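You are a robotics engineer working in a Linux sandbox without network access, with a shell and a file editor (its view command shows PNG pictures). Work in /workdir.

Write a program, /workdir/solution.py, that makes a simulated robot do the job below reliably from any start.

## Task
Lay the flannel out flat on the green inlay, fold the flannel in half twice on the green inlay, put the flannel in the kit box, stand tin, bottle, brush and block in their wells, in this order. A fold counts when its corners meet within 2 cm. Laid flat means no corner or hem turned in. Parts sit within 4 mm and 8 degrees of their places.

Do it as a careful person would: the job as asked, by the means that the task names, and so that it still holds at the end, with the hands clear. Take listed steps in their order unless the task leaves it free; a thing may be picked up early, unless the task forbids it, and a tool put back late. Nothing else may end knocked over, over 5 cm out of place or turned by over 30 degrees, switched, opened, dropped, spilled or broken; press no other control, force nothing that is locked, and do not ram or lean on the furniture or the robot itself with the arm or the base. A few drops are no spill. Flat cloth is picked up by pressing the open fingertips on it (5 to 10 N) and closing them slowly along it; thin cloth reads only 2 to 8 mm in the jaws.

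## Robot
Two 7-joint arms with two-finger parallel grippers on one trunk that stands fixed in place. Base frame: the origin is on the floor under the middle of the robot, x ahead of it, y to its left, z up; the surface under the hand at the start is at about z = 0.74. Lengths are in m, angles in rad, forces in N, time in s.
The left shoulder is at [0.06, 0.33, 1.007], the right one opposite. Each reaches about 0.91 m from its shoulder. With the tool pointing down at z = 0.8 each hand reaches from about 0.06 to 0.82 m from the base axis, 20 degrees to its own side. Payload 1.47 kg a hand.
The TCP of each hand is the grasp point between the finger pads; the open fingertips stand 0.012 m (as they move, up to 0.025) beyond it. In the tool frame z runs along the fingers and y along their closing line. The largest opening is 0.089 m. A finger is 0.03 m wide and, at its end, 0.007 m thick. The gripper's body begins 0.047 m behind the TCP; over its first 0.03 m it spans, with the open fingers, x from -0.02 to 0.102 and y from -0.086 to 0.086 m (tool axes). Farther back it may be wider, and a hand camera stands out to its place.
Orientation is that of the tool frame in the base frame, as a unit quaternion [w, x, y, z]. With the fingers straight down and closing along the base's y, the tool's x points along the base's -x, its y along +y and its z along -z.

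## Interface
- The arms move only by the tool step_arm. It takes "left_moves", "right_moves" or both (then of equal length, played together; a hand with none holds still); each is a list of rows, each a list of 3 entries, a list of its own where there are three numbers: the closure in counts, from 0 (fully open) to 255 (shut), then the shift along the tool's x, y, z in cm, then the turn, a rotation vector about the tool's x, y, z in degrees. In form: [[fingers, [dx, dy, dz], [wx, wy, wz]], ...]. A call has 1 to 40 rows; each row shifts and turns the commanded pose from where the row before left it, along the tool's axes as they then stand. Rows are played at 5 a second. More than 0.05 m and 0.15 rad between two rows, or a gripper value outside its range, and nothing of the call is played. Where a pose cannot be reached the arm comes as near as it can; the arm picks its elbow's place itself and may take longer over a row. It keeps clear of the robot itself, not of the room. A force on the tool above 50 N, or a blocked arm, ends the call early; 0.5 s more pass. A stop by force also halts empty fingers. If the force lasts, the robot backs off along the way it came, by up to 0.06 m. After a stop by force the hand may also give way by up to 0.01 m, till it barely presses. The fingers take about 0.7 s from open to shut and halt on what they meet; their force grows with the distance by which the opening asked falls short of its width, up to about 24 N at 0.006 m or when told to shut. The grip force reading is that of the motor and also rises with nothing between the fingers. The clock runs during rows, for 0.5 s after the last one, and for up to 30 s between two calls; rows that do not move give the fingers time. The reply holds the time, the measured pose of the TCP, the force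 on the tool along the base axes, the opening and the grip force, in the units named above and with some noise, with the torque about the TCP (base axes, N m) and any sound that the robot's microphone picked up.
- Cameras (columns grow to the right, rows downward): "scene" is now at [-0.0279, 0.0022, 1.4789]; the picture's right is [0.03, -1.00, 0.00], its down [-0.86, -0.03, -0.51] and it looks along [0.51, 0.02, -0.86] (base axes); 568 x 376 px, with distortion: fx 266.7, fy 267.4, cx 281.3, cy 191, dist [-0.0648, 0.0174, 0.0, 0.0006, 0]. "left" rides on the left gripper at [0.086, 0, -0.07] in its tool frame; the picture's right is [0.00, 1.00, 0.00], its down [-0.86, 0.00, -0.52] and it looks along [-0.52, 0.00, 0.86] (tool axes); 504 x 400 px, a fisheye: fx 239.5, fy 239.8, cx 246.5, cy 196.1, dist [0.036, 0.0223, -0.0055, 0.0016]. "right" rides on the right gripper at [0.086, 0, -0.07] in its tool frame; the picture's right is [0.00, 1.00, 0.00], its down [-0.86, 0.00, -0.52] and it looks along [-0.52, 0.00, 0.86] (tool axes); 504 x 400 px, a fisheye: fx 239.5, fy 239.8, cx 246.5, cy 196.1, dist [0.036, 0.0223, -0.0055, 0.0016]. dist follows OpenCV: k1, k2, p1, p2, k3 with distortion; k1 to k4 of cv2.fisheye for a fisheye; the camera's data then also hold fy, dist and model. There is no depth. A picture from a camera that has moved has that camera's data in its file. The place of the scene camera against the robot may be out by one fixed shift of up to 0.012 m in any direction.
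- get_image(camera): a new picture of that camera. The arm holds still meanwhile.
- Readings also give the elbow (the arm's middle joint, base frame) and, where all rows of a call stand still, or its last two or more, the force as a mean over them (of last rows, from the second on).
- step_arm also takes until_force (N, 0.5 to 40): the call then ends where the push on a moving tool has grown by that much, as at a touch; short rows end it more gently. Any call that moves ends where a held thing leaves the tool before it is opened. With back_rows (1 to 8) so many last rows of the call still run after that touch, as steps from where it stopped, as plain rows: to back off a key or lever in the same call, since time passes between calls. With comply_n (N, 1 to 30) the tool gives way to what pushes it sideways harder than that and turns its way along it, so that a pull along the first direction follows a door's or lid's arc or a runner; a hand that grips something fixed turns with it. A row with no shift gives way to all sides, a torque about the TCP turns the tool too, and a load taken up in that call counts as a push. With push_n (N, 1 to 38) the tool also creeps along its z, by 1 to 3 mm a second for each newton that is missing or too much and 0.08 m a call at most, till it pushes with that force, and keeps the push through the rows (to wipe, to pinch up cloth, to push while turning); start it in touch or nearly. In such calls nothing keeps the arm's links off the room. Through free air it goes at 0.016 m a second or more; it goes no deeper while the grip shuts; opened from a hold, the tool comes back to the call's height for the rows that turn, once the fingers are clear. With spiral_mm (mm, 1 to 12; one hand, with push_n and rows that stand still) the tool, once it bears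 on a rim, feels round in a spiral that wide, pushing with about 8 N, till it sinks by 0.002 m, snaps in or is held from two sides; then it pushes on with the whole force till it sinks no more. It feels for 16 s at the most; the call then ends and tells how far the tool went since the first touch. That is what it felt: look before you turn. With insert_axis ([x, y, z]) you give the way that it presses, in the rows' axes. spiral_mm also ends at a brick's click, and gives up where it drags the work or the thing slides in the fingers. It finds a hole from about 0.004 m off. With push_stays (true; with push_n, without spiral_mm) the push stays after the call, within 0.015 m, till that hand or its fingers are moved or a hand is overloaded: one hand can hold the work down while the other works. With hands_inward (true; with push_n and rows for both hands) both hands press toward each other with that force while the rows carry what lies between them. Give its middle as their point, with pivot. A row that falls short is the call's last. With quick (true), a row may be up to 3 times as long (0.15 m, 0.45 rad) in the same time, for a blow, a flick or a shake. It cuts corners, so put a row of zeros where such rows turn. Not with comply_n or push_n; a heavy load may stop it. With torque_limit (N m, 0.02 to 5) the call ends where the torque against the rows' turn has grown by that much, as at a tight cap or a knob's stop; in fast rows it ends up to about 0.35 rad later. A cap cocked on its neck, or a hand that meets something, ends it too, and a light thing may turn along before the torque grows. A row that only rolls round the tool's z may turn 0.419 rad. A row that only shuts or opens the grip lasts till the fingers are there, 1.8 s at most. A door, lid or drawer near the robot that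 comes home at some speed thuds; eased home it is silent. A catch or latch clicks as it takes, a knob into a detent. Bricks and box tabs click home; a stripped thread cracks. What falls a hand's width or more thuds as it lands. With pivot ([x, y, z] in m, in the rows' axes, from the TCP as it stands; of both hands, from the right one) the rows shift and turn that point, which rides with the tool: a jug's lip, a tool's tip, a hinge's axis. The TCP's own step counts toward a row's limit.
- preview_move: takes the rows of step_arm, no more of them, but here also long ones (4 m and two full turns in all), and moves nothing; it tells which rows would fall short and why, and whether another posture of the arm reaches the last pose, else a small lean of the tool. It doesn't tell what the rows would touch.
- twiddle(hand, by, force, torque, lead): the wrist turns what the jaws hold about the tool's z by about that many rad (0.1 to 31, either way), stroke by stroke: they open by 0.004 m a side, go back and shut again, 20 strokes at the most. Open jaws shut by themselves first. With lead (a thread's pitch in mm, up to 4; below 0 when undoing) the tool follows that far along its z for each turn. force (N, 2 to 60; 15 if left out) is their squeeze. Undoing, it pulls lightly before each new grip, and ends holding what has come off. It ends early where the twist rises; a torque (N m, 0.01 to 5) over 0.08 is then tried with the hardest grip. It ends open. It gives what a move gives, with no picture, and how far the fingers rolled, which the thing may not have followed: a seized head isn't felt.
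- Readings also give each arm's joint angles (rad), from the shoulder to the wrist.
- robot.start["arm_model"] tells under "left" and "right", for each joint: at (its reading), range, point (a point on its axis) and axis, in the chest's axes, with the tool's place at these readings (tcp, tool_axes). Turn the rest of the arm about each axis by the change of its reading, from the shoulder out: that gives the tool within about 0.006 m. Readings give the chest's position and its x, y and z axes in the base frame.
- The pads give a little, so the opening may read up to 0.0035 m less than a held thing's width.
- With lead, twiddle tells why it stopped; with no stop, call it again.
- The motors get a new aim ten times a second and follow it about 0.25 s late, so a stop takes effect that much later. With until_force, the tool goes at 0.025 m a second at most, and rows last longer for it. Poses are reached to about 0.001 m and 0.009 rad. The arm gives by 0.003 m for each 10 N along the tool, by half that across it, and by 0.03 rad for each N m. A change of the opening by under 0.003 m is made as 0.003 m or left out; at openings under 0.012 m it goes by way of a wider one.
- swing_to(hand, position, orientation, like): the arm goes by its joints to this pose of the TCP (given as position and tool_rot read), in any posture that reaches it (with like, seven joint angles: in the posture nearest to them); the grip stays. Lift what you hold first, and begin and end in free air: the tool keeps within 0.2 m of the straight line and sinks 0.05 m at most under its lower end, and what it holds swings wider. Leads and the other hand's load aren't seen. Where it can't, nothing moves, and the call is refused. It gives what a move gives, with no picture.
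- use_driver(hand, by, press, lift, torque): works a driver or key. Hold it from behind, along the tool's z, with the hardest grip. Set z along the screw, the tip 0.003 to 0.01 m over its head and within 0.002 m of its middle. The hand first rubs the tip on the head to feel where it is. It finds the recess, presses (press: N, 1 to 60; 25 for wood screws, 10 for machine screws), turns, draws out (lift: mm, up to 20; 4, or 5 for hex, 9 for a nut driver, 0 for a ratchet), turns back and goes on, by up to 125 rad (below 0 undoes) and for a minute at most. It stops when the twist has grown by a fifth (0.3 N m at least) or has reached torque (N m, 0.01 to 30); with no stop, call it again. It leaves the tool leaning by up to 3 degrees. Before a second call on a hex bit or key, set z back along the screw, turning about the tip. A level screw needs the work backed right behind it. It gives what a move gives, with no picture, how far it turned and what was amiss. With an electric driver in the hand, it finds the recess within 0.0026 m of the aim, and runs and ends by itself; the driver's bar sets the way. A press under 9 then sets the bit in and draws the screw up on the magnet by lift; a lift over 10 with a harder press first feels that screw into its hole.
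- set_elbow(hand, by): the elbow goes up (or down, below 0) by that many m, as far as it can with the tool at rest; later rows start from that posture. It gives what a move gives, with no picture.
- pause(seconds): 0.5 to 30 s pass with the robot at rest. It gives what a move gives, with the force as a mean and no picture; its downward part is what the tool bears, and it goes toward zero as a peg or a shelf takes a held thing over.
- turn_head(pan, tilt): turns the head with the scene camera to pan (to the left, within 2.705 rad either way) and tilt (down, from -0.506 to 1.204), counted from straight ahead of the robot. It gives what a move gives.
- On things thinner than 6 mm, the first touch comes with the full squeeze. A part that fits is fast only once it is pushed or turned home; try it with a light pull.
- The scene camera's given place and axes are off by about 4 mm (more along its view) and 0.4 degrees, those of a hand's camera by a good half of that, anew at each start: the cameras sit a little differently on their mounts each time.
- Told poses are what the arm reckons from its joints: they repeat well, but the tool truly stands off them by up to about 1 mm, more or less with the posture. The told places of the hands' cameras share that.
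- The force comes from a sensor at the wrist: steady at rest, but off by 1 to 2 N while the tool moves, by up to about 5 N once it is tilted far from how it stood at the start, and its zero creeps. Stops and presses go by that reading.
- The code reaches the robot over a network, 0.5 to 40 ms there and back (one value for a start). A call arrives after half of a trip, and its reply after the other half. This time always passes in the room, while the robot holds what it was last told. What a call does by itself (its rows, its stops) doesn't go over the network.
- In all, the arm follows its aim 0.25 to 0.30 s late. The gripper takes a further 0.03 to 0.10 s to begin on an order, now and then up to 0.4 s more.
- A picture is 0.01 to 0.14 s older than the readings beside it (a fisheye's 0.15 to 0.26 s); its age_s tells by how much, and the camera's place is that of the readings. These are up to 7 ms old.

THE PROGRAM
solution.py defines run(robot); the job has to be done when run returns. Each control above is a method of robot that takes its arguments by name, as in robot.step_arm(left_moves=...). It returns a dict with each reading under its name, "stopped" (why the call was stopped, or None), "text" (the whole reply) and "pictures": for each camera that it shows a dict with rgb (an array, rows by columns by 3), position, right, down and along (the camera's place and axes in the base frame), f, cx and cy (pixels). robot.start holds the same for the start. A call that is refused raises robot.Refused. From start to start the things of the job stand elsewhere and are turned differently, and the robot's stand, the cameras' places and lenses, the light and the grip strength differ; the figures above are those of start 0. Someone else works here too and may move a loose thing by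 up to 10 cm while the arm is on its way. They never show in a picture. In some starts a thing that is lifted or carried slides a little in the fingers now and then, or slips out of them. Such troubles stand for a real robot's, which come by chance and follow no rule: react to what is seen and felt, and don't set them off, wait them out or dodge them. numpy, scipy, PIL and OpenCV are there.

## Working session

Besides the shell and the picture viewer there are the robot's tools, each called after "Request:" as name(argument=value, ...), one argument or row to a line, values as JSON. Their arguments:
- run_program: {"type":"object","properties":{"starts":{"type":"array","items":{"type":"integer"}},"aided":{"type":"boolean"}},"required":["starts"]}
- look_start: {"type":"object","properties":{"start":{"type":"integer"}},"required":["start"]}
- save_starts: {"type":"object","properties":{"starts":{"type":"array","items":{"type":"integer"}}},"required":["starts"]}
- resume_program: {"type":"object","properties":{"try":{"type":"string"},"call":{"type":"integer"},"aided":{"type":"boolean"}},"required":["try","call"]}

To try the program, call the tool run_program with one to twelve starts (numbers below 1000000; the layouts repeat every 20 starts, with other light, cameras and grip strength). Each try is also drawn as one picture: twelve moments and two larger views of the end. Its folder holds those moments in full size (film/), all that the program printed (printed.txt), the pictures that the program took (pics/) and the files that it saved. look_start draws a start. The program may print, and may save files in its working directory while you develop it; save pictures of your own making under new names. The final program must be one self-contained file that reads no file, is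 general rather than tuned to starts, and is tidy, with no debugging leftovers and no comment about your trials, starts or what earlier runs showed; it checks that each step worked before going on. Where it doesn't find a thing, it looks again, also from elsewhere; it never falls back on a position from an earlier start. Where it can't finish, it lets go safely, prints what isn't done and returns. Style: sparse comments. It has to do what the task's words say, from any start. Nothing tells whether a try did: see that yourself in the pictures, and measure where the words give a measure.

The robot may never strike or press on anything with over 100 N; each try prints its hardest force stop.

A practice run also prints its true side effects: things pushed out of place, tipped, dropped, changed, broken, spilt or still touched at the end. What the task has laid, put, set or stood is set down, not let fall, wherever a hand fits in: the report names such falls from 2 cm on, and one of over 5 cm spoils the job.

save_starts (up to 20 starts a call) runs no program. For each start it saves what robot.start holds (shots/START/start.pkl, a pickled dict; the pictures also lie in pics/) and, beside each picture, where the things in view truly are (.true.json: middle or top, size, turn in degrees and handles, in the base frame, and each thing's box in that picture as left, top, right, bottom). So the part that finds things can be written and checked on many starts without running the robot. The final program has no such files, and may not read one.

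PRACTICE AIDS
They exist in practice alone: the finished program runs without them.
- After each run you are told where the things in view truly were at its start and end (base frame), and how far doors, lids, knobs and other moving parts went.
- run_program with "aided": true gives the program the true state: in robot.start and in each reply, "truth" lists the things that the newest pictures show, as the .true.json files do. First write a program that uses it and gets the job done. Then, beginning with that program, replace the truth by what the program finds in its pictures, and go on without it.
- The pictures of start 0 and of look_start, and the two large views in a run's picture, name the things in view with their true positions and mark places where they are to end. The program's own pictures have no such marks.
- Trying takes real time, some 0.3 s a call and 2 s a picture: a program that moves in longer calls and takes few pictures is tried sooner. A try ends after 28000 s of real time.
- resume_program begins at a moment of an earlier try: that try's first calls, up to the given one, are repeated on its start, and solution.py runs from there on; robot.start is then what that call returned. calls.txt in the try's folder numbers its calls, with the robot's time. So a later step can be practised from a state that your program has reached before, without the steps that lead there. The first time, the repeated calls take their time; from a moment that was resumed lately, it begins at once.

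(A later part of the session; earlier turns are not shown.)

```bash
cd /workdir && wc -l src/*.py dev/*.py && cat src/00_head.py src/30_rig.py
```

```text
    78 src/00_head.py
    67 src/10_cam.py
    50 src/20_kin.py
   237 src/30_rig.py
   210 src/40_table.py
    99 src/50_cloth.py
   110 src/60_box.py
   195 src/70_things.py
   132 src/72_scene.py
   260 src/75_stow.py
   187 src/80_pincers.py
   536 src/85_flannel.py
    18 src/90_run.py
    93 dev/base.py
    21 dev/c.py
    54 dev/cam.py
    35 dev/dry.py
    84 dev/drycloth.py
    11 dev/dryrun.py
    18 dev/e1.py
    16 dev/e10.py
    42 dev/e11.py
    46 dev/e12.py
    64 dev/e13.py
    75 dev/e14.py
    22 dev/e15.py
    14 dev/e16.py
    10 dev/e17.py
    30 dev/e2.py
    17 dev/e3.py
    54 dev/e4.py
    89 dev/e5.py
    39 dev/e6.py
    27 dev/e7.py
    23 dev/e8.py
    26 dev/e9.py
    24 dev/h2.py
    34 dev/h3.py
    60 dev/harness.py
     1 dev/items.py
    23 dev/k.py
    15 dev/k2.py
    45 dev/kin.py
     6 dev/mkstate.py
     1 dev/noitems.py
    35 dev/off.py
    20 dev/p1.py
    27 dev/plancheck.py
    30 dev/tools.py
    12 dev/v.py
    17 dev/w.py
    19 dev/x1.py
    32 dev/x10.py
    25 dev/x2.py
    25 dev/x3.py
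     8 dev/x4.py
    17 dev/x5.py
    50 dev/x6.py
     8 dev/x7.py
     6 dev/x8.py
    48 dev/x9.py
  3677 total
import itertools

import cv2
import numpy as np
from scipy import ndimage, optimize
from scipy.spatial.transform import Rotation

HANDS = ('left', 'right')
SIDES = {'left': 1, 'right': -1}
EYE = np.array([0.086, 0.0, -0.07])
UP = np.array([0.0, 0.0, 1.0])


class Trouble(Exception):
    """A step could not be done."""


class Unreachable(Trouble):
    """An arm can't take a pose."""


def unit(v):
    v = np.asarray(v, float)
    return v / (np.linalg.norm(v) + 1e-12)


def norm(v):
    return float(np.linalg.norm(v))


def wrap(deg, period=360.0):
    return (deg + period / 2) % period - period / 2


def bearing(v):
    return float(np.degrees(np.arctan2(v[1], v[0])))


def toward(deg):
    return np.array([np.cos(np.radians(deg)), np.sin(np.radians(deg))])


def across(v):
    return np.array([-v[1], v[0]], float)


def at(xy, z):
    return np.array([xy[0], xy[1], z], float)


def ramp(x, zero, one):
    return np.clip((x - zero) / (one - zero), 0.0, 1.0)


def turn(rotvec):
    return cv2.Rodrigues(np.asarray(rotvec, float))[0]


def turn_of(R):
    return Rotation.from_matrix(R).as_rotvec()


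def spin(deg):
    return turn(UP * np.radians(deg))


def aim(heading, lean=(0.0, 0.0)):
    """Tool axes with the camera side toward a heading and the fingers leaning off the plumb line (degrees)."""
    tilt = turn(np.radians([lean[1], -lean[0], 0.0]))
    return tilt @ spin(heading) @ np.diag([1.0, -1.0, -1.0])


def aim_of(R):
    z = R[:, 2]
    lean = unit(z[:2]) * np.degrees(np.arctan2(norm(z[:2]), -z[2]))
    return bearing(turn(np.radians([-lean[1], lean[0], 0.0])) @ R[:, 0]), lean


OPENINGS = [0.0, 0.0056, 0.0121, 0.0187, 0.0328, 0.0468, 0.068, 0.0887]
COUNTS = [255, 240, 220, 200, 160, 120, 60, 0]


# Balls that wrap a gripper and its camera: x, y, z in the tool's axes, and radius.
HAND_BALLS = np.array([
    [0, 0.01, 0.005, 0.02], [0, -0.01, 0.005, 0.02], [0, 0.03, -0.055, 0.027], [0, -0.03, -0.055, 0.027],
    [0, 0.018, -0.1, 0.037], [0, -0.018, -0.1, 0.037], [0, 0, -0.16, 0.048], [0, 0, -0.205, 0.045],
    [0, 0, -0.255, 0.047], [-0.04, 0, -0.1, 0.026], [0.097, 0, -0.085, 0.023], [0.06, 0, -0.11, 0.016]])


def fingertip(opening):
    """How far the fingertips stand beyond the TCP."""
    return float(np.interp(opening, [0.03, 0.045, 0.06, 0.075, 0.0887], [0.025, 0.0235, 0.021, 0.0172, 0.012]))


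def finger_balls(opening):
    """Small balls that wrap the two fingers, as in HAND_BALLS."""
    heights = np.linspace(fingertip(opening) - 0.0035, -0.03, 7)
    radii = 0.0035 + 0.14 * (heights[0] - heights)
    return np.array([(x * (0.015 - r), y * (opening / 2 + r), z, r)
                     for z, r in zip(heights, radii) for x in (-1, 0, 1) for y in (-1, 1)])


def counts(width):
    return int(round(np.interp(width, OPENINGS, COUNTS)))


class Rig:
    """The two arms and the cameras, commanded in the base frame."""

    def __init__(self, robot):
        self.robot = robot
        self.now = robot.start
        chest = np.array(self.now['chest position'], float)
        self.chain = {h: Chain(self.now['arm_model'][h], chest, self.now['chest axes']) for h in HANDS}
        self.wall, self.ceiling = -np.inf, np.inf
        self.opening = {h: self.width(h) if self.width(h) > 0.009 else 0.0 for h in HANDS}

    def call(self, name, **args):
        reply = getattr(self.robot, name)(**args)
        if 'left_position' in reply:
            self.now = reply
        return reply

    def look(self, camera):
        return Cam(self.call('get_image', camera=camera)['pictures'][camera])

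    def place(self, hand):
        return np.array(self.now[hand + '_position'], float)

    def axes(self, hand):
        w, x, y, z = self.now[hand + '_tool_rot']
        return Rotation.from_quat([x, y, z, w]).as_matrix()

    def joints(self, hand):
        return np.array(self.now[hand + '_joint angles'], float)

    def width(self, hand):
        return float(self.now[hand + '_gripper_width'])

    def force(self, hand):
        return np.array(self.now.get(hand + '_mean force', self.now[hand + '_force']), float)

    def azimuth(self, hand, p):
        return bearing(p[:2] - self.chain[hand].point[0][:2])

    def elbow_turn(self, hand, p, R):
        """The third joint's angle: the right arm reaches left partly by it, to keep its elbow off the wall."""
        return 0.5 * np.radians(max(self.azimuth(hand, p - 0.15 * R[:, 2]), 0.0)) if hand == 'right' else 0.0

    def posture(self, hand, p, R):
        """Joint angles for a pose with the elbow up; None if out of reach."""
        chain = self.chain[hand]
        side = chain.axis[0][2]
        az = self.azimuth(hand, p - 0.15 * R[:, 2])
        roll, third = np.radians(wrap(aim_of(R)[0] - az)), self.elbow_turn(hand, p, R)
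        q = chain.solve(p, R, [side * np.radians(az) - third, 0.2, third, 1.9, 0, 1.0, -side * roll], lean=third)
        if q is None:
            return None
        q[[4, 6]] = wrap(q[[4, 6]], 2 * np.pi)
        return q if chain.allows(q) else None

    def comfortable(self, hand, p, R, bend=0.75):
        q = self.posture(hand, p, R)
        return q is not None and bend < q[3] < 2.97 and self.off_wall(hand, q) > 0.008

    def off_wall(self, hand, q):
        points, radii = self.balls(hand, q, 0.0887)
        return np.min(points[:, 1] - radii) - self.wall

    def reach(self, hand, place, heading, lean=(0.0, 0.0), along=None):
        """The pose place(axes) with no more added lean (outward, or only along a line) than the arm needs."""
        out = toward(self.azimuth(hand, place(aim(heading, lean))))
        if along is not None:
            out = along * np.sign(along @ out)
        for more in sorted(range(-30, 46, 3), key=abs):
            R = aim(heading, lean + more * out)
            if self.comfortable(hand, place(R), R, 0.96):
                return place(R), R
        raise Unreachable

    def swing(self, hand, p, R):
        """Go to a pose by the joints, higher up if the hand would dip toward the table on the way."""
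        p0, R0 = self.place(hand), self.axes(hand)
        for lift in (0.0, 0.05, 0.1):
            q0 = self.chain[hand].solve(p0 + lift * UP, R0, self.joints(hand))
            q1 = self.posture(hand, p + lift * UP, R)
            if q0 is None or q1 is None:
                return
            path = [self.balls(hand, q, 0.0887) for q in np.linspace(q0, q1, 16)]
            sides, lows = np.array([np.min(points[:, 1:] - radii[:, None], 0) for points, radii in path]).T
            if sides.min() < min(sides[0] - 0.004, self.wall):
                return
            if lows.min() > min(lows[0] - lift, lows[-1] - lift, self.ceiling) - 0.005:
                break
        if lift and self.move({hand: [(p0 + lift * UP, None)]}):
            return
        x, y, z, w = Rotation.from_matrix(R).as_quat()
        try:
            reply = self.call('swing_to', hand=hand, position=(p + lift * UP).tolist(),
                              orientation=[w, x, y, z], like=q1.tolist())
        except self.robot.Refused:
            return
        if reply['stopped']:
            raise Unreachable('the %s arm is blocked' % hand)
        if lift:
            self.move({hand: [(p, R)]}, rest=1)

    def balls(self, hand, q, opening):
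        tcp, R, points, axes = self.chain[hand].frames(q)
        local = HAND_BALLS[:, :3].copy()
        local[:4, 1] += np.sign(local[:4, 1]) * opening * np.array([0.45, 0.45, 0.35, 0.35])
        elbow, wrist = points[3], points[5]
        bend = wrist + axes[4] * (axes[4] @ (elbow - wrist))
        fore, yoke = bend - wrist, wrist - 0.055 * axes[5]
        limb = [wrist, yoke, yoke + 0.2 * fore, wrist + 0.45 * fore, wrist + 0.7 * fore, bend, elbow]
        return np.vstack([tcp + local @ R.T, limb]), np.r_[HAND_BALLS[:, 3], 0.05, 0.047, 0.042, 0.058, 0.058, 0.07, 0.11]

    def room(self, q, opening):
        """The least gap between the two arms, or from an arm to the wall."""
        (a, ra), (b, rb) = (self.balls(h, q[h], opening[h]) for h in HANDS)
        between = np.min(np.linalg.norm(a[:, None] - b, axis=-1) - ra[:, None] - rb)
        return min(between, np.min(b[:, 1] - rb) - self.wall + 0.004)

    def rehearse(self, poses, q=None, clearance=None):
        """Follow poses in thought as the arm would; gives the least gap (-1 if it can't) and the last joints."""
        q = dict(q or {h: self.joints(h) for h in HANDS})
        opening, gap = dict(self.opening), np.inf
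        for stage in zip(*poses.values()):
            for hand, (p, R, width) in zip(poses, stage):
                q[hand], opening[hand] = self.chain[hand].solve(p, R, q[hand], rounds=10), width
                if q[hand] is None or not self.chain[hand].allows(q[hand]):
                    return -1.0, None
                if clearance:
                    gap = min(gap, clearance(hand, q[hand], width))
            gap = min(gap, self.room(q, opening))
            if gap < -0.01:
                return gap, None
        return gap, q

    def route(self, ways, step=0.045, rate=0.12, start=None):
        """Rows' poses through each hand's waypoints (place, axes[, opening]); None keeps the value."""
        state = dict(start or {h: (self.place(h), self.axes(h), self.opening[h]) for h in ways})
        poses = {h: [] for h in ways}
        for stage in zip(*ways.values()):
            legs, rows = {}, 1
            for hand, point in zip(ways, stage):
                p0, R0, w0 = state[hand]
                p1, R1, w1 = [old if new is None else new for new, old in zip((*point, None), state[hand])]
                (h0, l0), (h1, l1) = aim_of(R0), aim_of(R1)
                a0, a1 = self.azimuth(hand, p0), self.azimuth(hand, p1)
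                twist = wrap(h1 - h0)
                if max(norm(l0), norm(l1)) < 40 and abs(twist) > 12:
                    twist = a1 + wrap(h1 - a1) - a0 - wrap(h0 - a0)  # never through the wrist's end stop
                swept = np.radians(np.hypot(twist, norm(l1 - l0)))
                rows = max(rows, int(np.ceil(norm(p1 - p0) / step)), int(np.ceil(swept / rate)))
                legs[hand] = (p0, p1 - p0, h0, twist, l0, l1 - l0, w0, w1 - w0)
                state[hand] = (np.asarray(p1, float), R1, w1)
            for hand, (p0, dp, h0, dh, l0, dl, w0, dw) in legs.items():
                poses[hand] += [(p0 + u * dp, aim(h0 + u * dh, l0 + u * dl), w0 + u * dw)
                                for u in np.arange(1, rows + 1) / rows]
        return poses

    def play(self, poses, **options):
        rows = {}
        for hand, path in poses.items():
            p, R = self.place(hand), self.axes(hand)
            rows[hand] = []
            for q, S, width in path:
                rows[hand].append([counts(width), np.round(R.T @ (q - p) * 100, 4).tolist(),
                                   np.round(np.degrees(turn_of(R.T @ S)), 4).tolist()])
                p, R = q, S
        for i in range(0, max(map(len, rows.values())), 40):
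            reply = self.call('step_arm', **{h + '_moves': r[i:i + 40] for h, r in rows.items()}, **options)
            for hand, path in poses.items():
                self.opening[hand] = path[min(i + 39, len(path) - 1)][2]
            if reply['stopped']:
                return reply['stopped']
        return None

    def move(self, ways, step=0.045, rate=0.12, rest=0, **options):
        poses = self.route(ways, step, rate)
        return self.play({h: path + path[-1:] * rest for h, path in poses.items()}, **options)

    def fly(self, ways, drift=0.7):
        """Free moves of empty hands: along the waypoints if the arms can, else by the joints to the last one."""
        poses = self.route(ways, 0.09, 0.26)
        gap, q = self.rehearse(poses)
        if gap > 0.004 and all(abs(q[h][2] - self.elbow_turn(h, *poses[h][-1][:2])) < drift for h in ways):
            if self.play({h: path + path[-1:] * 2 for h, path in poses.items()}, quick=True):
                return False
        if not self.arrived(poses):
            try:
                for hand in list(ways) * len(ways):
                    if not self.arrived({hand: poses[hand]}):
                        self.swing(hand, *poses[hand][-1][:2])
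            except Unreachable:
                return False
            widths = {h: path[-1][2] for h, path in poses.items() if counts(path[-1][2]) != counts(self.opening[h])}
            if widths and self.arrived(poses):
                self.grip(widths)
        return self.arrived(poses)

    def arrived(self, poses, slack=0.012):
        return all(norm(self.place(h) - path[-1][0]) < slack and norm(turn_of(self.axes(h).T @ path[-1][1])) < 0.06
                   for h, path in poses.items())

    def grip(self, widths, rows=1, rest=0, **options):
        moves = {}
        for hand, width in widths.items():
            way = list(np.linspace(self.opening[hand], width, rows + 1)[1:]) + [width] * rest
            moves[hand + '_moves'] = [[counts(w), [0, 0, 0], [0, 0, 0]] for w in way]
            self.opening[hand] = width
        return self.call('step_arm', **moves, **options)['stopped']
```

```bash
cd /workdir && cat src/80_pincers.py
```

```text
TIP = 0.025
PINCH = 0.04
ONE_LAYER, TWO_LAYERS = 0.0012, 0.0026
CLOSING = [PINCH, PINCH, PINCH, 0.031, 0.022, 0.0135, 0, 0]
OPENING = [0, 0, 0.014, 0.022, 0.03, 0.038, 0.046, 0.046]


def low_edge(R):
    """Where along their width leaning fingertips bear on the table."""
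    return -0.015 * float(np.clip(12 * R[2, 0], -1, 1))


class Hold:
    """Two pinches on the flannel, and how the hands stand to the line from the right one to the left one."""

    def __init__(self, poses, apart=0.0):
        self.apart = apart
        self.edge = {h: low_edge(R) for h, (_, R) in poses.items()}
        left, right = ((poses[h][0] + poses[h][1] @ (self.edge[h], 0, TIP))[:2] for h in HANDS)
        self.mid, self.angle, self.span = (left + right) / 2, bearing(left - right), norm(left - right)
        self.turn = {h: aim_of(R)[0] - self.angle for h, (_, R) in poses.items()}


class Pincers:
    """Pinches cloth up, carries it and lets it go, with one hand or both."""

    def __init__(self, scene):
        self.scene, self.table, self.rig = scene, scene.table, scene.rig

    def pose(self, hand, xy, z, heading, lean=(0.0, 0.0), edge=None):
        """The tool pose with the fingertips at a height over a place; near the table both are equally high."""
        def place(R):
            x = low_edge(R) if edge is None else edge
            return at(xy, self.table.z + z + 0.015 * abs(R[2, 0]) + x * R[2, 0]) - R @ (x, 0, TIP)

        if z < 0.02:
            try:
                return self.rig.reach(hand, place, heading, lean, toward(heading))
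            except Unreachable:
                pass
        p, R = self.rig.reach(hand, place, heading, lean)
        if z < 0.005 and abs(R[2, 1]) > 0.11:
            raise Unreachable
        return p, R

    def pair(self, hold, mid, z, angle, span=None, roll=0.0, sway=0.0):
        """Both hands' poses in a hold, their wrists leaning ahead by roll and to the left by sway."""
        e = toward(angle)
        return {h: self.pose(h, mid + SIDES[h] * e * (span or hold.span) / 2, z, angle + hold.turn[h],
                             roll * across(e) - (SIDES[h] * hold.apart + sway) * e, hold.edge[h]) for h in HANDS}

    def glide(self, hold, start, end, **lean):
        """Stages between two (middle, height, angle) of a hold."""
        (mid0, z0, angle0), (mid1, z1, angle1) = start, end
        twist = wrap(angle1 - angle0)
        n = int(max(norm(mid1 - mid0) / 0.1, abs(z1 - z0) / 0.12, abs(twist) / 11)) + 1
        return [self.pair(hold, mid0 + u * (mid1 - mid0), z0 + u * (z1 - z0), angle0 + u * twist, **lean)
                for u in np.arange(1, n + 1) / n]

    def poses(self):
        return {h: (self.rig.place(h), self.rig.axes(h)) for h in HANDS}

    def raised(self, poses, height, opening=None):
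        return {h: (p + UP * height, R, opening) for h, (p, R) in poses.items()}

    def ways(self, stages):
        return {h: [stage[h] for stage in stages] for h in stages[0]}

    def clearance(self, hand, q, opening):
        points, radii = self.rig.balls(hand, q, opening)
        return np.min(self.scene.distance(points[2:]) - radii[2:])

    def feasible(self, stages, start=None):
        """Whether the arms can go through the stages, from where they are or from some poses."""
        if start and not self.fits(start):
            return False
        q = {h: self.rig.joints(h) for h in HANDS}
        q.update({h: self.rig.posture(h, *pose) for h, pose in (start or {}).items()})
        if any(joints is None for joints in q.values()):
            return False
        state = start and {h: (*pose, PINCH) for h, pose in {**self.poses(), **start}.items()}
        poses = self.rig.route(self.ways(stages), start=state)
        return self.rig.rehearse(poses, q, self.clearance)[0] > (0.006 if start else 0.0)

    def holding(self, hands=HANDS):
        return all(self.rig.opening[h] == 0 and self.rig.width(h) > 0.0007 for h in hands)

    def go(self, stages, step=0.035, **options):
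        """Carry the cloth through the stages; tells whether it is still held at their end."""
        if not self.feasible(stages):
            return False
        stopped = self.rig.move(self.ways(stages), step, 0.1, **options)
        return not stopped and self.rig.arrived(self.ways(stages)) and self.holding(stages[0])

    def hover(self, poses, opening=PINCH):
        ways = self.ways([self.raised(poses, 0.09, opening)])
        if self.rig.fly(ways, drift=0.3):
            return True
        if len(poses) == 2:
            self.table.park()
            return all(self.rig.fly({h: ways[h]}, drift=0.3) for h in ('right', 'left'))
        return False

    def fits(self, poses):
        """Whether the open fingers stand clear of the box and the things."""
        fingers = finger_balls(PINCH)
        return all(np.min(self.scene.distance(p + fingers[:, :3] @ R.T) - fingers[:, 3]) > 0.012 for p, R in poses.values())

    def press(self, hands, openings, force, staying=None):
        """Keep the fingertips on the table with a force while the jaws move.

        A hand with a direction in staying moves so that its finger on that side stays where it stands.
        """
        moves = {}
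        for hand in hands:
            way = self.rig.axes(hand).T @ at((staying or {}).get(hand, (0, 0)), 0) * 100
            steps = -np.diff(np.maximum(np.r_[self.rig.opening[hand], openings], 0.003)) / 2
            moves[hand + '_moves'] = [[counts(w), (way * s).tolist(), [0, 0, 0]] for w, s in zip(openings, steps)]
            self.rig.opening[hand] = openings[-1]
        self.rig.call('step_arm', push_n=force, **moves)

    def wipe(self, hand, out):
        """Press and open the jaws, so that one finger stays while the other one slides outward."""
        side = np.sign(self.rig.axes(hand)[:2, 1] @ out)
        widths = np.r_[0.014, 0.014, np.linspace(0.014, 0.08, 9), 0.08]
        rows = [[counts(new), [0, 50 * side * (new - old), 100 * (fingertip(old) - fingertip(new))], [0, 0, 0]]
                for old, new in zip(widths, widths[1:])]
        self.rig.opening[hand] = widths[-1]
        self.rig.call('step_arm', push_n=6, **{hand + '_moves': rows})
        self.lift([hand], 0.09)

    def lift(self, hands, height, **options):
        self.rig.move({h: [(self.rig.place(h) + UP * height, None)] for h in hands}, **options)

    def pinch(self, tries, force, taken=None, staying=None):
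        """Pinch at one set of poses after the other, until each hand holds cloth and passes the test taken."""
        todo = list(tries[0])
        for poses in tries:
            poses = {h: poses[h] for h in todo}
            self.rig.move(self.ways([self.raised(poses, 0.03, PINCH), poses]), 0.03)
            self.press(todo, CLOSING, force, staying)
            self.lift(todo, 0.04, rest=3)
            todo = [h for h in todo if self.rig.width(h) < ONE_LAYER or (taken and not taken(h))]
            if not todo:
                return True
            self.unpinch([h for h in todo if self.holding([h])], staying)
        return False

    def unpinch(self, hands, staying=None):
        """Put a pinch back and smooth it out."""
        if hands:
            self.lift(hands, self.table.z + TIP + 0.006 - min(self.rig.place(h)[2] for h in hands), step=0.012)
            self.press(hands, OPENING, 6, staying)
            self.lift(hands, 0.03)

    def release(self, hands=HANDS, onward=(0.0, 0.0)):
        """Open a little and lift the hands away."""
        self.rig.move({h: [(None, None, 0.022), (None, None), (self.rig.place(h) + at(onward, 0.03), None),
                           (self.rig.place(h) + at(onward, 0.1), None)] for h in hands})

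    def abandon(self, home):
        """Bring whatever is still held back over the inlay, lower it and let go."""
        rig = self.rig
        hands = [h for h in HANDS if self.holding([h])]
        for hand in HANDS:
            if hand not in hands and rig.place(hand)[2] < self.table.z + 0.1:
                self.release([hand])
        try:
            if len(hands) == 2:
                hold = Hold(self.poses(), 15.0 * (norm(rig.place('left') - rig.place('right')) < 0.2))
                low = rig.place('left')[2] < self.table.z + 0.12 and self.table.on_inlay(hold.mid)
                high = (hold.mid, 0.3, hold.angle)
                stages = [self.pair(hold, hold.mid, 0.02, hold.angle)] if low else [
                    self.pair(hold, *high), *self.glide(hold, high, (home - (0.08, 0), 0.3, 90)),
                    *self.glide(hold, (home - (0.08, 0), 0.3, 90), (home + (0.06, 0), 0.03, 90))]
                self.go(stages)
            elif hands:
                hand, p = hands[0], rig.place(hands[0])
                self.table.park(*set(HANDS) - {hand})
                heading, side = aim_of(rig.axes(hand))[0], np.array([0, SIDES[hand]])
                low = p[2] < self.table.z + 0.12 and self.table.on_inlay(p)
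                spots = [(p, 0.02)] if low else [(p, 0.42), (home - 0.1 * side, 0.42), (home + 0.1 * side, 0.03)]
                self.go([{hand: self.pose(hand, xy[:2], z, heading)} for xy, z in spots])
        except Unreachable:
            pass
        if hands:
            self.release(hands)
```

```bash
cd /workdir && sed -n 1,420p src/85_flannel.py
```

```text
# Ways of the fingertips while they lay hanging cloth down: distance along the table, and height.
CORNER, ROUNDS, ATTEMPTS = 0.042, 16, 5
LAY_FOLD = [(-0.24, 0.15), (-0.14, 0.115), (-0.07, 0.07), (-0.025, 0.033), (0.0, 0.008)]
LAY_IN_BOX = [(-0.13, 0.14), (-0.05, 0.11), (0.0, 0.07), (0.035, 0.035), (0.058, 0.016)]
FLIPS = [(0, 0), (0, 180), (180, 0), (180, 180)]


def ridge(a, b):
    """Pairs of spots to pinch just within two hems, each pair a little deeper."""
    return [(a - inset * unit(a - b), b + inset * unit(a - b)) for inset in (0.013, 0.018, 0.024)]


class Flannel:
    """Lays the flannel flat, folds it twice and puts it in the box."""

    def __init__(self, scene):
        self.scene, self.table, self.rig = scene, scene.table, scene.rig
        self.hands = Pincers(scene)
        self.home = self.work_place()
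        self.let_go_at, self.thick = [], []

    def work_place(self):
        """The middle of the flat flannel: as near to the right hand as the things beside the inlay allow."""
        edge = np.array([(x, -SIDE / 2, self.table.z + 0.02) for x in np.linspace(-0.17, 0.19, 19)])
        for dy in np.arange(-0.03, 0.0701, 0.01):
            home = self.table.mid + (np.clip(0.47 - self.table.mid[0], -0.06, -0.01), dy)
            if self.scene.distance(edge + at(home, 0)).min() > 0.055:
                break
        return home

    def see(self, hand, xy, height=0.42, thickness=0.003):
        """The silhouette from straight above a place, and whether all of it shows."""
        for heading in (0, -90 * SIDES[hand], 90 * SIDES[hand]):
            cam = self.table.view(hand, xy - 0.1 * height * toward(heading), height, heading, 10.0, 0.04)
            if cam:
                mask, known = cloth_plan(self.table, cam, thickness)
                if mask.sum() * self.table.grid.cell ** 2 < 0.002:
                    break
                return Shape(self.table.grid, mask), not (grow(mask, 2) & ~known).any()
        return None, False

    def overview(self, xy=None, height=0.42, thickness=0.003):
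        """The whole silhouette, looked for in other places too if it isn't at the expected one."""
        spots = [self.home if xy is None else xy, self.table.mid + (0, 0.15), self.scene.box.mid, self.table.mid]
        for spot in spots:
            for _ in range(3):
                hand = 'left' if spot[1] > self.table.low[1] + 0.08 else 'right'
                self.table.park(*set(HANDS) - {hand})
                shape, whole = self.see(hand, spot, height, thickness)
                if shape is None:
                    break
                if whole and norm(shape.mid - spot) < 0.25 * height:
                    return shape
                spot, height = shape.mid, 0.46
            if shape:
                return shape
        raise Trouble('the flannel is not to be seen')

    def closer(self, shape, hand, tip):
        """The silhouette and a tip of it as a hovering hand sees them; no tip if it has gone."""
        mask, known = cloth_plan(self.table, self.table.look(hand))
        near = known & (np.linalg.norm(self.table.grid.xy - tip, axis=-1) < 0.09)
        if not (mask & near).any():
            return shape, None
        shape = Shape(self.table.grid, largest(np.where(near, mask, shape.mask)))
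        for places, reach in (([place for place, _, _ in shape.tips(155)], 0.03), (shape.line, 0.02)):
            seen = min(places, key=lambda place: norm(place - tip), default=tip + 1)
            if norm(seen - tip) < reach:
                return shape, seen
        return shape, None

    def unmoved(self, shape, poses, thickness=0.003):
        """Whether the hovering hands see the flannel where it was."""
        for hand, (p, _) in poses.items():
            mask, known = cloth_plan(self.table, self.table.look(hand), thickness)
            near = known & (np.linalg.norm(self.table.grid.xy - p[:2], axis=-1) < 0.11)
            if shrink((mask ^ shape.mask) & near, 2).sum() * self.table.grid.cell ** 2 > 0.00015:
                return False
        return True

    def pinch_tips(self, shape, tips, offsets, headings, staying=None):
        """Pinch the flannel at some offsets from its tips, as seen from close by."""
        def poses(deeper):
            spots = {h: shape.pinch_near(tips[h] + offsets[h], across(toward(headings[h])), PINCH, 0.7) for h in tips}
            return {h: self.hands.pose(h, xy + deeper * unit(shape.mid - xy), 0.004, headings[h]) for h, xy in spots.items()}

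        tips = dict(tips)
        if not self.hands.hover(poses(0.0)):
            return False
        for hand in tips:
            shape, tips[hand] = self.closer(shape, hand, tips[hand])
            if tips[hand] is None:
                return False
        return self.hands.pinch([poses(deeper) for deeper in (0.0, 0.006, 0.014)], 8, staying=staying)

    def draw_out(self, shape, tips):
        """Hang the flannel from the first thin tip that the left hand can take and draw it out across the inlay."""
        hands, way = self.hands, toward(58)
        start = self.home + (-0.12, -0.16)
        for (tip, inward, _), skew, flip in itertools.product(tips, (0, 20, -20), (0, 180)):
            heading = bearing(-inward) + flip + skew
            try:
                pinch = {'left': hands.pose('left', tip + 0.02 * inward, 0.004, heading)}
                stages = [hands.raised(pinch, 0.2)] + [
                    {'left': hands.pose('left', start + u * way, z, 58 + flip + skew)}
                    for u, z in ((0.0, 0.445), (0.39, 0.045), (0.45, 0.011))]
            except Unreachable:
                continue
            if abs(wrap(heading - self.rig.azimuth('left', tip))) < 160 and hands.feasible(stages, pinch):
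                if not self.pinch_tips(shape, {'left': tip}, {'left': 0.0}, {'left': heading}):
                    return False
                if self.rig.width('left') > TWO_LAYERS and len(self.thick) < 2:
                    self.thick.append(tip)
                    return False
                self.thick = []
                return hands.go(stages, 0.04)
        return False

    def lay_flat(self, hold, end, side, span=None, drop=0.27):
        """Stages that hang the flannel from a hold and lay it out to an end, ahead (side 1) or toward the robot."""
        span = span or hold.span
        shoulder = self.rig.chain['right'].point[0]
        farthest = shoulder[0] + np.sqrt(0.79 ** 2 - (end[1] - 0.115 - shoulder[1]) ** 2)
        run = np.array([np.clip(end[0] - side * (drop + 0.14), 0.24, farthest) - end[0], 0.0])
        hang = (end + run, drop + 0.075, 90)
        rise = [self.hands.pair(hold, hold.mid, 0.12, hold.angle), *self.hands.glide(hold, (hold.mid, 0.12, hold.angle), hang)]
        way = [(1.0, hang[1]), (0.98, drop + 0.02), (0.55, drop - 0.055), (0.3, 0.42 * drop), (0.08, 0.022), (0.0, 0.007)]
        return rise, [self.hands.pair(hold, end + u * run, z, 90, span) for u, z in way]

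    def hang_and_lay(self, end, side, slack):
        """Lift what both hands hold, take up the slack between them and lay it out."""
        hands, rig = self.hands, self.rig
        hold = Hold(hands.poses())
        if not hands.go(self.lay_flat(hold, end, side)[0], 0.04, rest=2):
            return False
        span = hold.span
        if slack > 0.008:
            before = norm(rig.place('left') - rig.place('right'))
            felt = rig.move(hands.ways(self.lay_flat(hold, end, side, span + slack)[1][:1]), 0.02, until_force=2.0)
            span += norm(rig.place('left') - rig.place('right')) - before - (0.006 if felt else 0.0)
        if not hands.holding() or not hands.go(self.lay_flat(hold, end, side, span)[1]):
            return False
        self.let_go_at = [rig.place(h)[:2] for h in HANDS]
        return True

    def spread_end(self, side):
        middle = np.clip(0.46 + 0.08 * side, self.table.mid[0] - 0.055, self.table.mid[0] + 0.05)
        return np.array([middle + side * 0.113, self.home[1]])

    def spread(self, shape, tips, inward, headings, side):
        """Hang the flannel from the ends of a hem, lay it out and smooth those corners outward."""
        hands = self.hands
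        if not self.pinch_tips(shape, tips, {h: CORNER * inward[h] for h in HANDS}, headings, inward):
            return False
        if not self.hang_and_lay(self.spread_end(side), side, SIDE - 0.004 - norm(tips['left'] - tips['right'])):
            return False
        hands.press(HANDS, OPENING, 5, {h: unit((-side, -SIDES[h])) for h in HANDS})
        hands.lift(HANDS, 0.1)
        return True

    def likely_corners(self, shape):
        """The tips of a heap, first those that are near and look right-angled at any scale."""
        def cost(tip):
            misfit = sum(abs(shape.cover(tip[0], radius) - 0.24) for radius in (0.03, 0.06, 0.09))
            return misfit + 0.5 * tip[0][0] + sum(norm(tip[0] - spot) < 0.07 for spot in self.thick)

        return sorted(shape.tips(), key=cost)

    def shoulders(self, shape, held):
        """Where the hems that run from the far tip of a drawn-out flannel turn into its flanks, the better one first."""
        reach = np.linalg.norm(shape.line - held, axis=1)
        far = shape.line[np.argmax(reach)]
        aside = (shape.line - held) @ across(unit(far - held))
        usable = (np.linalg.norm(shape.line - far, axis=1) > 0.085) & (reach > reach.max() - 0.15)
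        scores = [np.where(usable & (side * aside > 0), side * (aside - 0.008) + 0.45 * reach, 0) for side in (1, -1)]
        return [shape.line[np.argmax(score)] for score in sorted(scores, key=np.max, reverse=True) if score.any()]

    def open_heap(self, shape):
        """Draw the flannel out by a corner, take a hem across from it, and spread it between the two."""
        hands = self.hands
        tips = self.likely_corners(shape)
        for last in (False, True):
            if not self.draw_out(shape, tips):
                return False
            held = self.rig.place('left')[:2]
            views = (self.table.view('right', held + offset, 0.34, -45, 0.0, 0.04) for offset in ((-0.11, -0.33), (-0.1, -0.38)))
            cam = next(filter(None, views), None)
            mask = cloth_plan(self.table, cam)[0] if cam else None
            if cam is None or mask.sum() < 500:
                return False
            shape = Shape(self.table.grid, mask)
            tips = sorted(shape.tips(150), key=lambda tip: -norm(tip[0] - held))
            if last or not tips or norm(tips[0][0] - held) > 0.32:
                break
            hands.release(['left'], 0.02 * toward(58))
            self.table.park('right')
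        end = np.array([np.clip(0.57, self.table.mid[0] + 0.07, self.table.mid[0] + 0.17), self.home[1] + 0.03])
        shoulders = self.shoulders(shape, held)
        for tip in shoulders:
            heading = self.second_heading(tip, end)
            if heading is None or not self.pinch_tips(shape, {'right': tip}, {'right': 0.0}, {'right': heading}):
                continue
            if self.rig.width('right') > 0.003 and tip is not shoulders[-1]:
                hands.unpinch(['right'])
            elif self.hang_and_lay(end, 1, 0.35 - Hold(hands.poses()).span):
                hands.release(HANDS, (0.02, 0.0))
                return True
            else:
                break
        return False

    def second_heading(self, tip, end):
        """How the right hand can pinch a tip, so that both hands can then lay the flannel out."""
        hands = self.hands
        for flip in (0, 180):
            heading = bearing(self.rig.place('left')[:2] - tip) + flip
            try:
                pinch = {'left': hands.poses()['left'], 'right': hands.pose('right', tip, 0.004, heading)}
                if hands.feasible(sum(self.lay_flat(Hold(pinch), end, 1), []), pinch):
                    return heading
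            except Unreachable:
                pass
        return None

    def hems(self, shape, quad):
        """Pairs of tips that look like the two ends of one hem, the likeliest first."""
        tips = shape.tips(130)
        if shape.area > 0.75 * SIDE ** 2:
            tips = [(shape.nearest(corner), unit(quad.mid - corner), 90 + 2500 * norm(shape.nearest(corner) - corner))
                    for corner in quad.corners]
        found = []
        for a, b in itertools.combinations(tips, 2):
            length, bulge = norm(a[0] - b[0]), shape.bulge(a[0], b[0])
            if 0.23 < length < 0.335 and bulge < 0.04:
                cost = 8 * abs(length - SIDE + 0.004) + 6 * bulge + (abs(a[2] - 92) + abs(b[2] - 92)) / 200
                cost += 0.2 * sum(norm(end[0] - spot) < 0.07 for end in (a, b) for spot in self.let_go_at)
                found.append((cost, a, b))
        return [(a, b) for _, a, b in sorted(found, key=lambda hem: hem[0])]

    def plan_spread(self, shape, quad):
        """The likeliest hem that the hands can take, as the arguments of spread."""
        hands = self.hands
        for ends in self.hems(shape, quad):
            for a, b in sorted((ends, ends[::-1]), key=lambda pair: pair[1][0][1] - pair[0][0][1]):
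                e = unit(a[0] - b[0])
                side = 1 if across(e) @ (shape.mid - a[0]) > 0 else -1
                tips, inward = {'left': a[0], 'right': b[0]}, {}
                for hand, (_, _, angle) in zip(HANDS, (a, b)):
                    slant = np.radians(np.clip(angle, 50, 90) / 2)
                    inward[hand] = side * across(e) * np.sin(slant) - SIDES[hand] * e * np.cos(slant)
                for skew, flips in itertools.product((0, 20, -20), FLIPS) if abs(wrap(bearing(e) - 90)) < 115 else []:
                    headings = {h: bearing(-inward[h]) + flip + skew * (h == 'right') for h, flip in zip(HANDS, flips)}
                    try:
                        wide, shut = ({h: hands.pose(h, tips[h] + depth * inward[h], 0.004, headings[h]) for h in HANDS}
                                      for depth in (CORNER, CORNER + PINCH / 2))
                        stages = self.lay_flat(Hold(shut), self.spread_end(side), side)
                    except Unreachable:
                        continue
                    if hands.feasible([shut, *stages[0], *stages[1]], wide):
                        return tips, inward, headings, side
        return None

    def smooth(self, shape, spots, shifts, thickness=0.003):
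        """Press the flannel at two spots and slide the fingers on by some shifts; tells whether the hands could."""
        hands, order = self.hands, np.argsort(-spots[:, 1])
        line = bearing(np.subtract(*spots[order]))
        for turns in itertools.product((90, -90, 0, 180), repeat=2):
            try:
                down, out = ({h: hands.pose(h, spots[i] + slide * shifts[i], thickness, line + by)
                              for h, i, by in zip(HANDS, order, turns)} for slide in (0, 1))
            except Unreachable:
                continue
            if hands.feasible([out, hands.raised(out, 0.09)], down):
                if hands.hover(down, 0.02) and self.unmoved(shape, down, thickness):
                    self.rig.move(hands.ways([down]), 0.03)
                    self.rig.move(hands.ways([down] * 2 + [out] * 3), 0.003, push_n=6)
                    hands.lift(HANDS, 0.09, step=0.02)
                return True
        return False

    def stretch(self, shape):
        """Smooth opposite corners outward to where they belong, for as long as that helps."""
        misfit = np.inf
        for _ in range(4):
            quad = Quad(shape)
            shifts = quad.shifts(SIDE)
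            if np.abs(shifts).max() < 0.004 or norm(shifts) > 0.9 * misfit or not self.is_open(shape):
                break
            ends, misfit = np.argmin(quad.diagonals) + np.array([0, 2]), norm(shifts)
            spots = np.array([shape.nearest(quad.corners[k]) - 0.03 * quad.outward[k] for k in ends])
            if not self.smooth(shape, spots, shifts[ends] + 0.003 * quad.outward[ends]):
                break
            shape = self.overview()
        return shape

    def wipe_open(self, shape, quad, k):
        """Pin the flannel with one finger while the other one wipes a turned-in corner outward."""
        hands, out = self.hands, quad.outward[k]
        start = quad.corners[k] - (0.022 + 2 * max(quad.gaps[k], 0.012)) * out
        for hand, by in itertools.product(HANDS if start[1] > self.home[1] else HANDS[::-1], (90, -90)):
            try:
                down = {hand: hands.pose(hand, start, 0.003, bearing(out) + by, 2 * out)}
            except Unreachable:
                continue
            p, R = down[hand]
            self.table.park(*set(HANDS) - {hand})
            if abs(wrap(bearing(out) + by - self.rig.azimuth(hand, start))) < 150 and hands.feasible(
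                    [{hand: (p + at(0.035 * out, 0), R, 0.08)}], down):
                if hands.hover(down, 0.014) and self.unmoved(shape, down):
                    self.rig.move(hands.ways([down]), 0.03)
                    hands.wipe(hand, out)
                return

    def wipe_corners(self, shape, places):
        """Wipe the corners at some places, each for as long as it helps."""
        quad = Quad(shape)
        for place in places:
            for _ in range(3):
                before = quad.gaps[quad.corner_at(place)]
                self.wipe_open(shape, quad, quad.corner_at(place))
                shape = self.overview()
                quad = Quad(shape)
                if not 0.01 < quad.gaps[quad.corner_at(place)] < before - 0.004:
                    break
        return shape

    def suspects(self, quad):
        """The corners that seem to be turned in, or whose hem does, the worst first."""
        lack = quad.gaps + 0.7 * np.maximum(SIDE - 0.008 - np.minimum(quad.sides, np.roll(quad.sides, 1)), 0)
        return [quad.corners[k] for k in np.argsort(-lack) if lack[k] > 0.011]

    def turn_over(self, shape, place):
        """Lay the flannel on its other face, where what was turned under at a corner can be wiped open."""
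        quad = Quad(shape)
        k = quad.corner_at(place)
        for hem in sorted((k, k - 1), key=lambda i: -abs(quad.middles[i][0] - quad.mid[0])):
            a, b = sorted((shape.nearest(0.27 * quad.corners[(hem + i) % 4] + 0.73 * quad.corners[(hem + j) % 4])
                           for i, j in ((0, -1), (1, 2))), key=lambda end: -end[1])
            side = -1 if across(a - b) @ (quad.mid - a) > 0 else 1
            end = self.spread_end(-side) + (side * 0.226, 0)
            if self.drape(shape, ridge(a, b), lambda hold: self.lay_flat(hold, end, side, drop=0.21), (0.02 * side, 0)):
                self.let_go_at = [self.rig.place(h)[:2] for h in HANDS]
                shape = self.overview()
                quad = Quad(shape)
                trailing = np.argsort(side * quad.corners[:, 0])[:2]
                blunt = [i for i in trailing if quad.gaps[i] > 0.01]
                return self.wipe_corners(shape, quad.corners[blunt or trailing])
            shape = self.overview()
            if not self.is_open(shape):
                break
        return shape

    def fetch(self, shape):
        """Bring the flannel back onto the inlay."""
        hands, grid = self.hands, self.table.grid
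        hand = 'left' if shape.mid[1] > self.table.low[1] + 0.1 else 'right'
        inside = np.minimum(ndimage.distance_transform_edt(shape.mask) * grid.cell, 0.03)[shape.mask]
        spots = grid.xy[shape.mask]
        level = np.minimum(self.scene.distance(np.c_[spots, np.full(len(spots), self.table.z + Box.RIM)]), 0.022)
        spot = spots[np.argmax(inside + level - 0.02 * np.linalg.norm(spots - shape.mid, axis=1))]
        for heading in self.rig.azimuth(hand, spot) + np.array([0, 60, -60, 120, -120]):
            pinch = {hand: hands.pose(hand, spot, 0.004, heading)}
            if hands.feasible([hands.raised(pinch, 0.05), hands.raised(pinch, 0.2)], pinch) and hands.hover(pinch):
                self.rig.move(hands.ways([pinch]), 0.005, until_force=4)
                hands.pinch([{hand: hands.poses()[hand]}] * 2, 8)
                hands.go([{hand: hands.pose(hand, spot, 0.2, heading)}])
                return

    def is_open(self, shape):
        quad = Quad(shape)
        on_inlay = all(self.table.on_inlay(corner, -0.008) for corner in quad.corners)
        return on_inlay and shape.area > 0.7 * SIDE ** 2 and quad.sides.min() > 0.215 and quad.blunt < 0.06

    def is_flat(self, shape, leeway=1.0):
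        quad = Quad(shape)
        return max(np.abs(quad.sides - SIDE).max() / 0.014, quad.blunt / 0.013, quad.stray / 0.012) < leeway

    def flatten(self, shape):
        """Work the flannel until it lies flat and square; gives its silhouette."""
        spreads = turns = 0
        for _ in range(ROUNDS):
            try:
                if self.is_open(shape):
                    shape = self.stretch(shape)
                    if shape.area > 0.82 * SIDE ** 2 and self.suspects(Quad(shape)):
                        shape = self.stretch(self.wipe_corners(shape, self.suspects(Quad(shape))))
                    if self.is_open(shape) and self.is_flat(shape, 1 + 0.15 * turns):
                        return shape
                    if self.is_open(shape) and shape.area > 0.82 * SIDE ** 2 and turns % 3 < 2:
                        quad = Quad(shape)
                        shape, spreads = self.turn_over(shape, (self.suspects(quad) or quad.corners)[0]), 0
                    turns += 1
                plan = shape.area > (0.42, 0.6, 9)[spreads] * SIDE ** 2 and self.plan_spread(shape, Quad(shape))
                spreads = spreads + 1 if plan else 0
                if plan:
                    done = self.spread(shape, *plan)
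                elif self.table.on_inlay(shape.mid, 0.04):
                    done = self.open_heap(shape)
                else:
                    done = self.fetch(shape)
            except Unreachable:
                done = False
            if not done:
                self.hands.abandon(self.home)
            shape = self.overview()
        raise Trouble('the flannel does not lie flat')

    def drape(self, shape, spots, stages, onward, apart=0.0, taken=None):
        """Pinch a ridge up between two spots, go through the stages(hold) that lift and lay it, and let it go."""
        hands, e = self.hands, unit(np.subtract(*spots[0]))
        for flips in [(0, 180)] if apart else FLIPS:
            try:
                tries = [{h: hands.pose(h, xy, 0.003, bearing(e) + flip, -SIDES[h] * apart * e)
                          for h, xy, flip in zip(HANDS, ends, flips)} for ends in spots]
                if not hands.feasible(sum(stages(Hold(tries[0], apart)), []), tries[0]):
                    continue
            except Unreachable:
                continue
            try:
                if hands.hover(tries[0]) and self.unmoved(shape, tries[0]) and hands.pinch(tries, 9, taken):
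```

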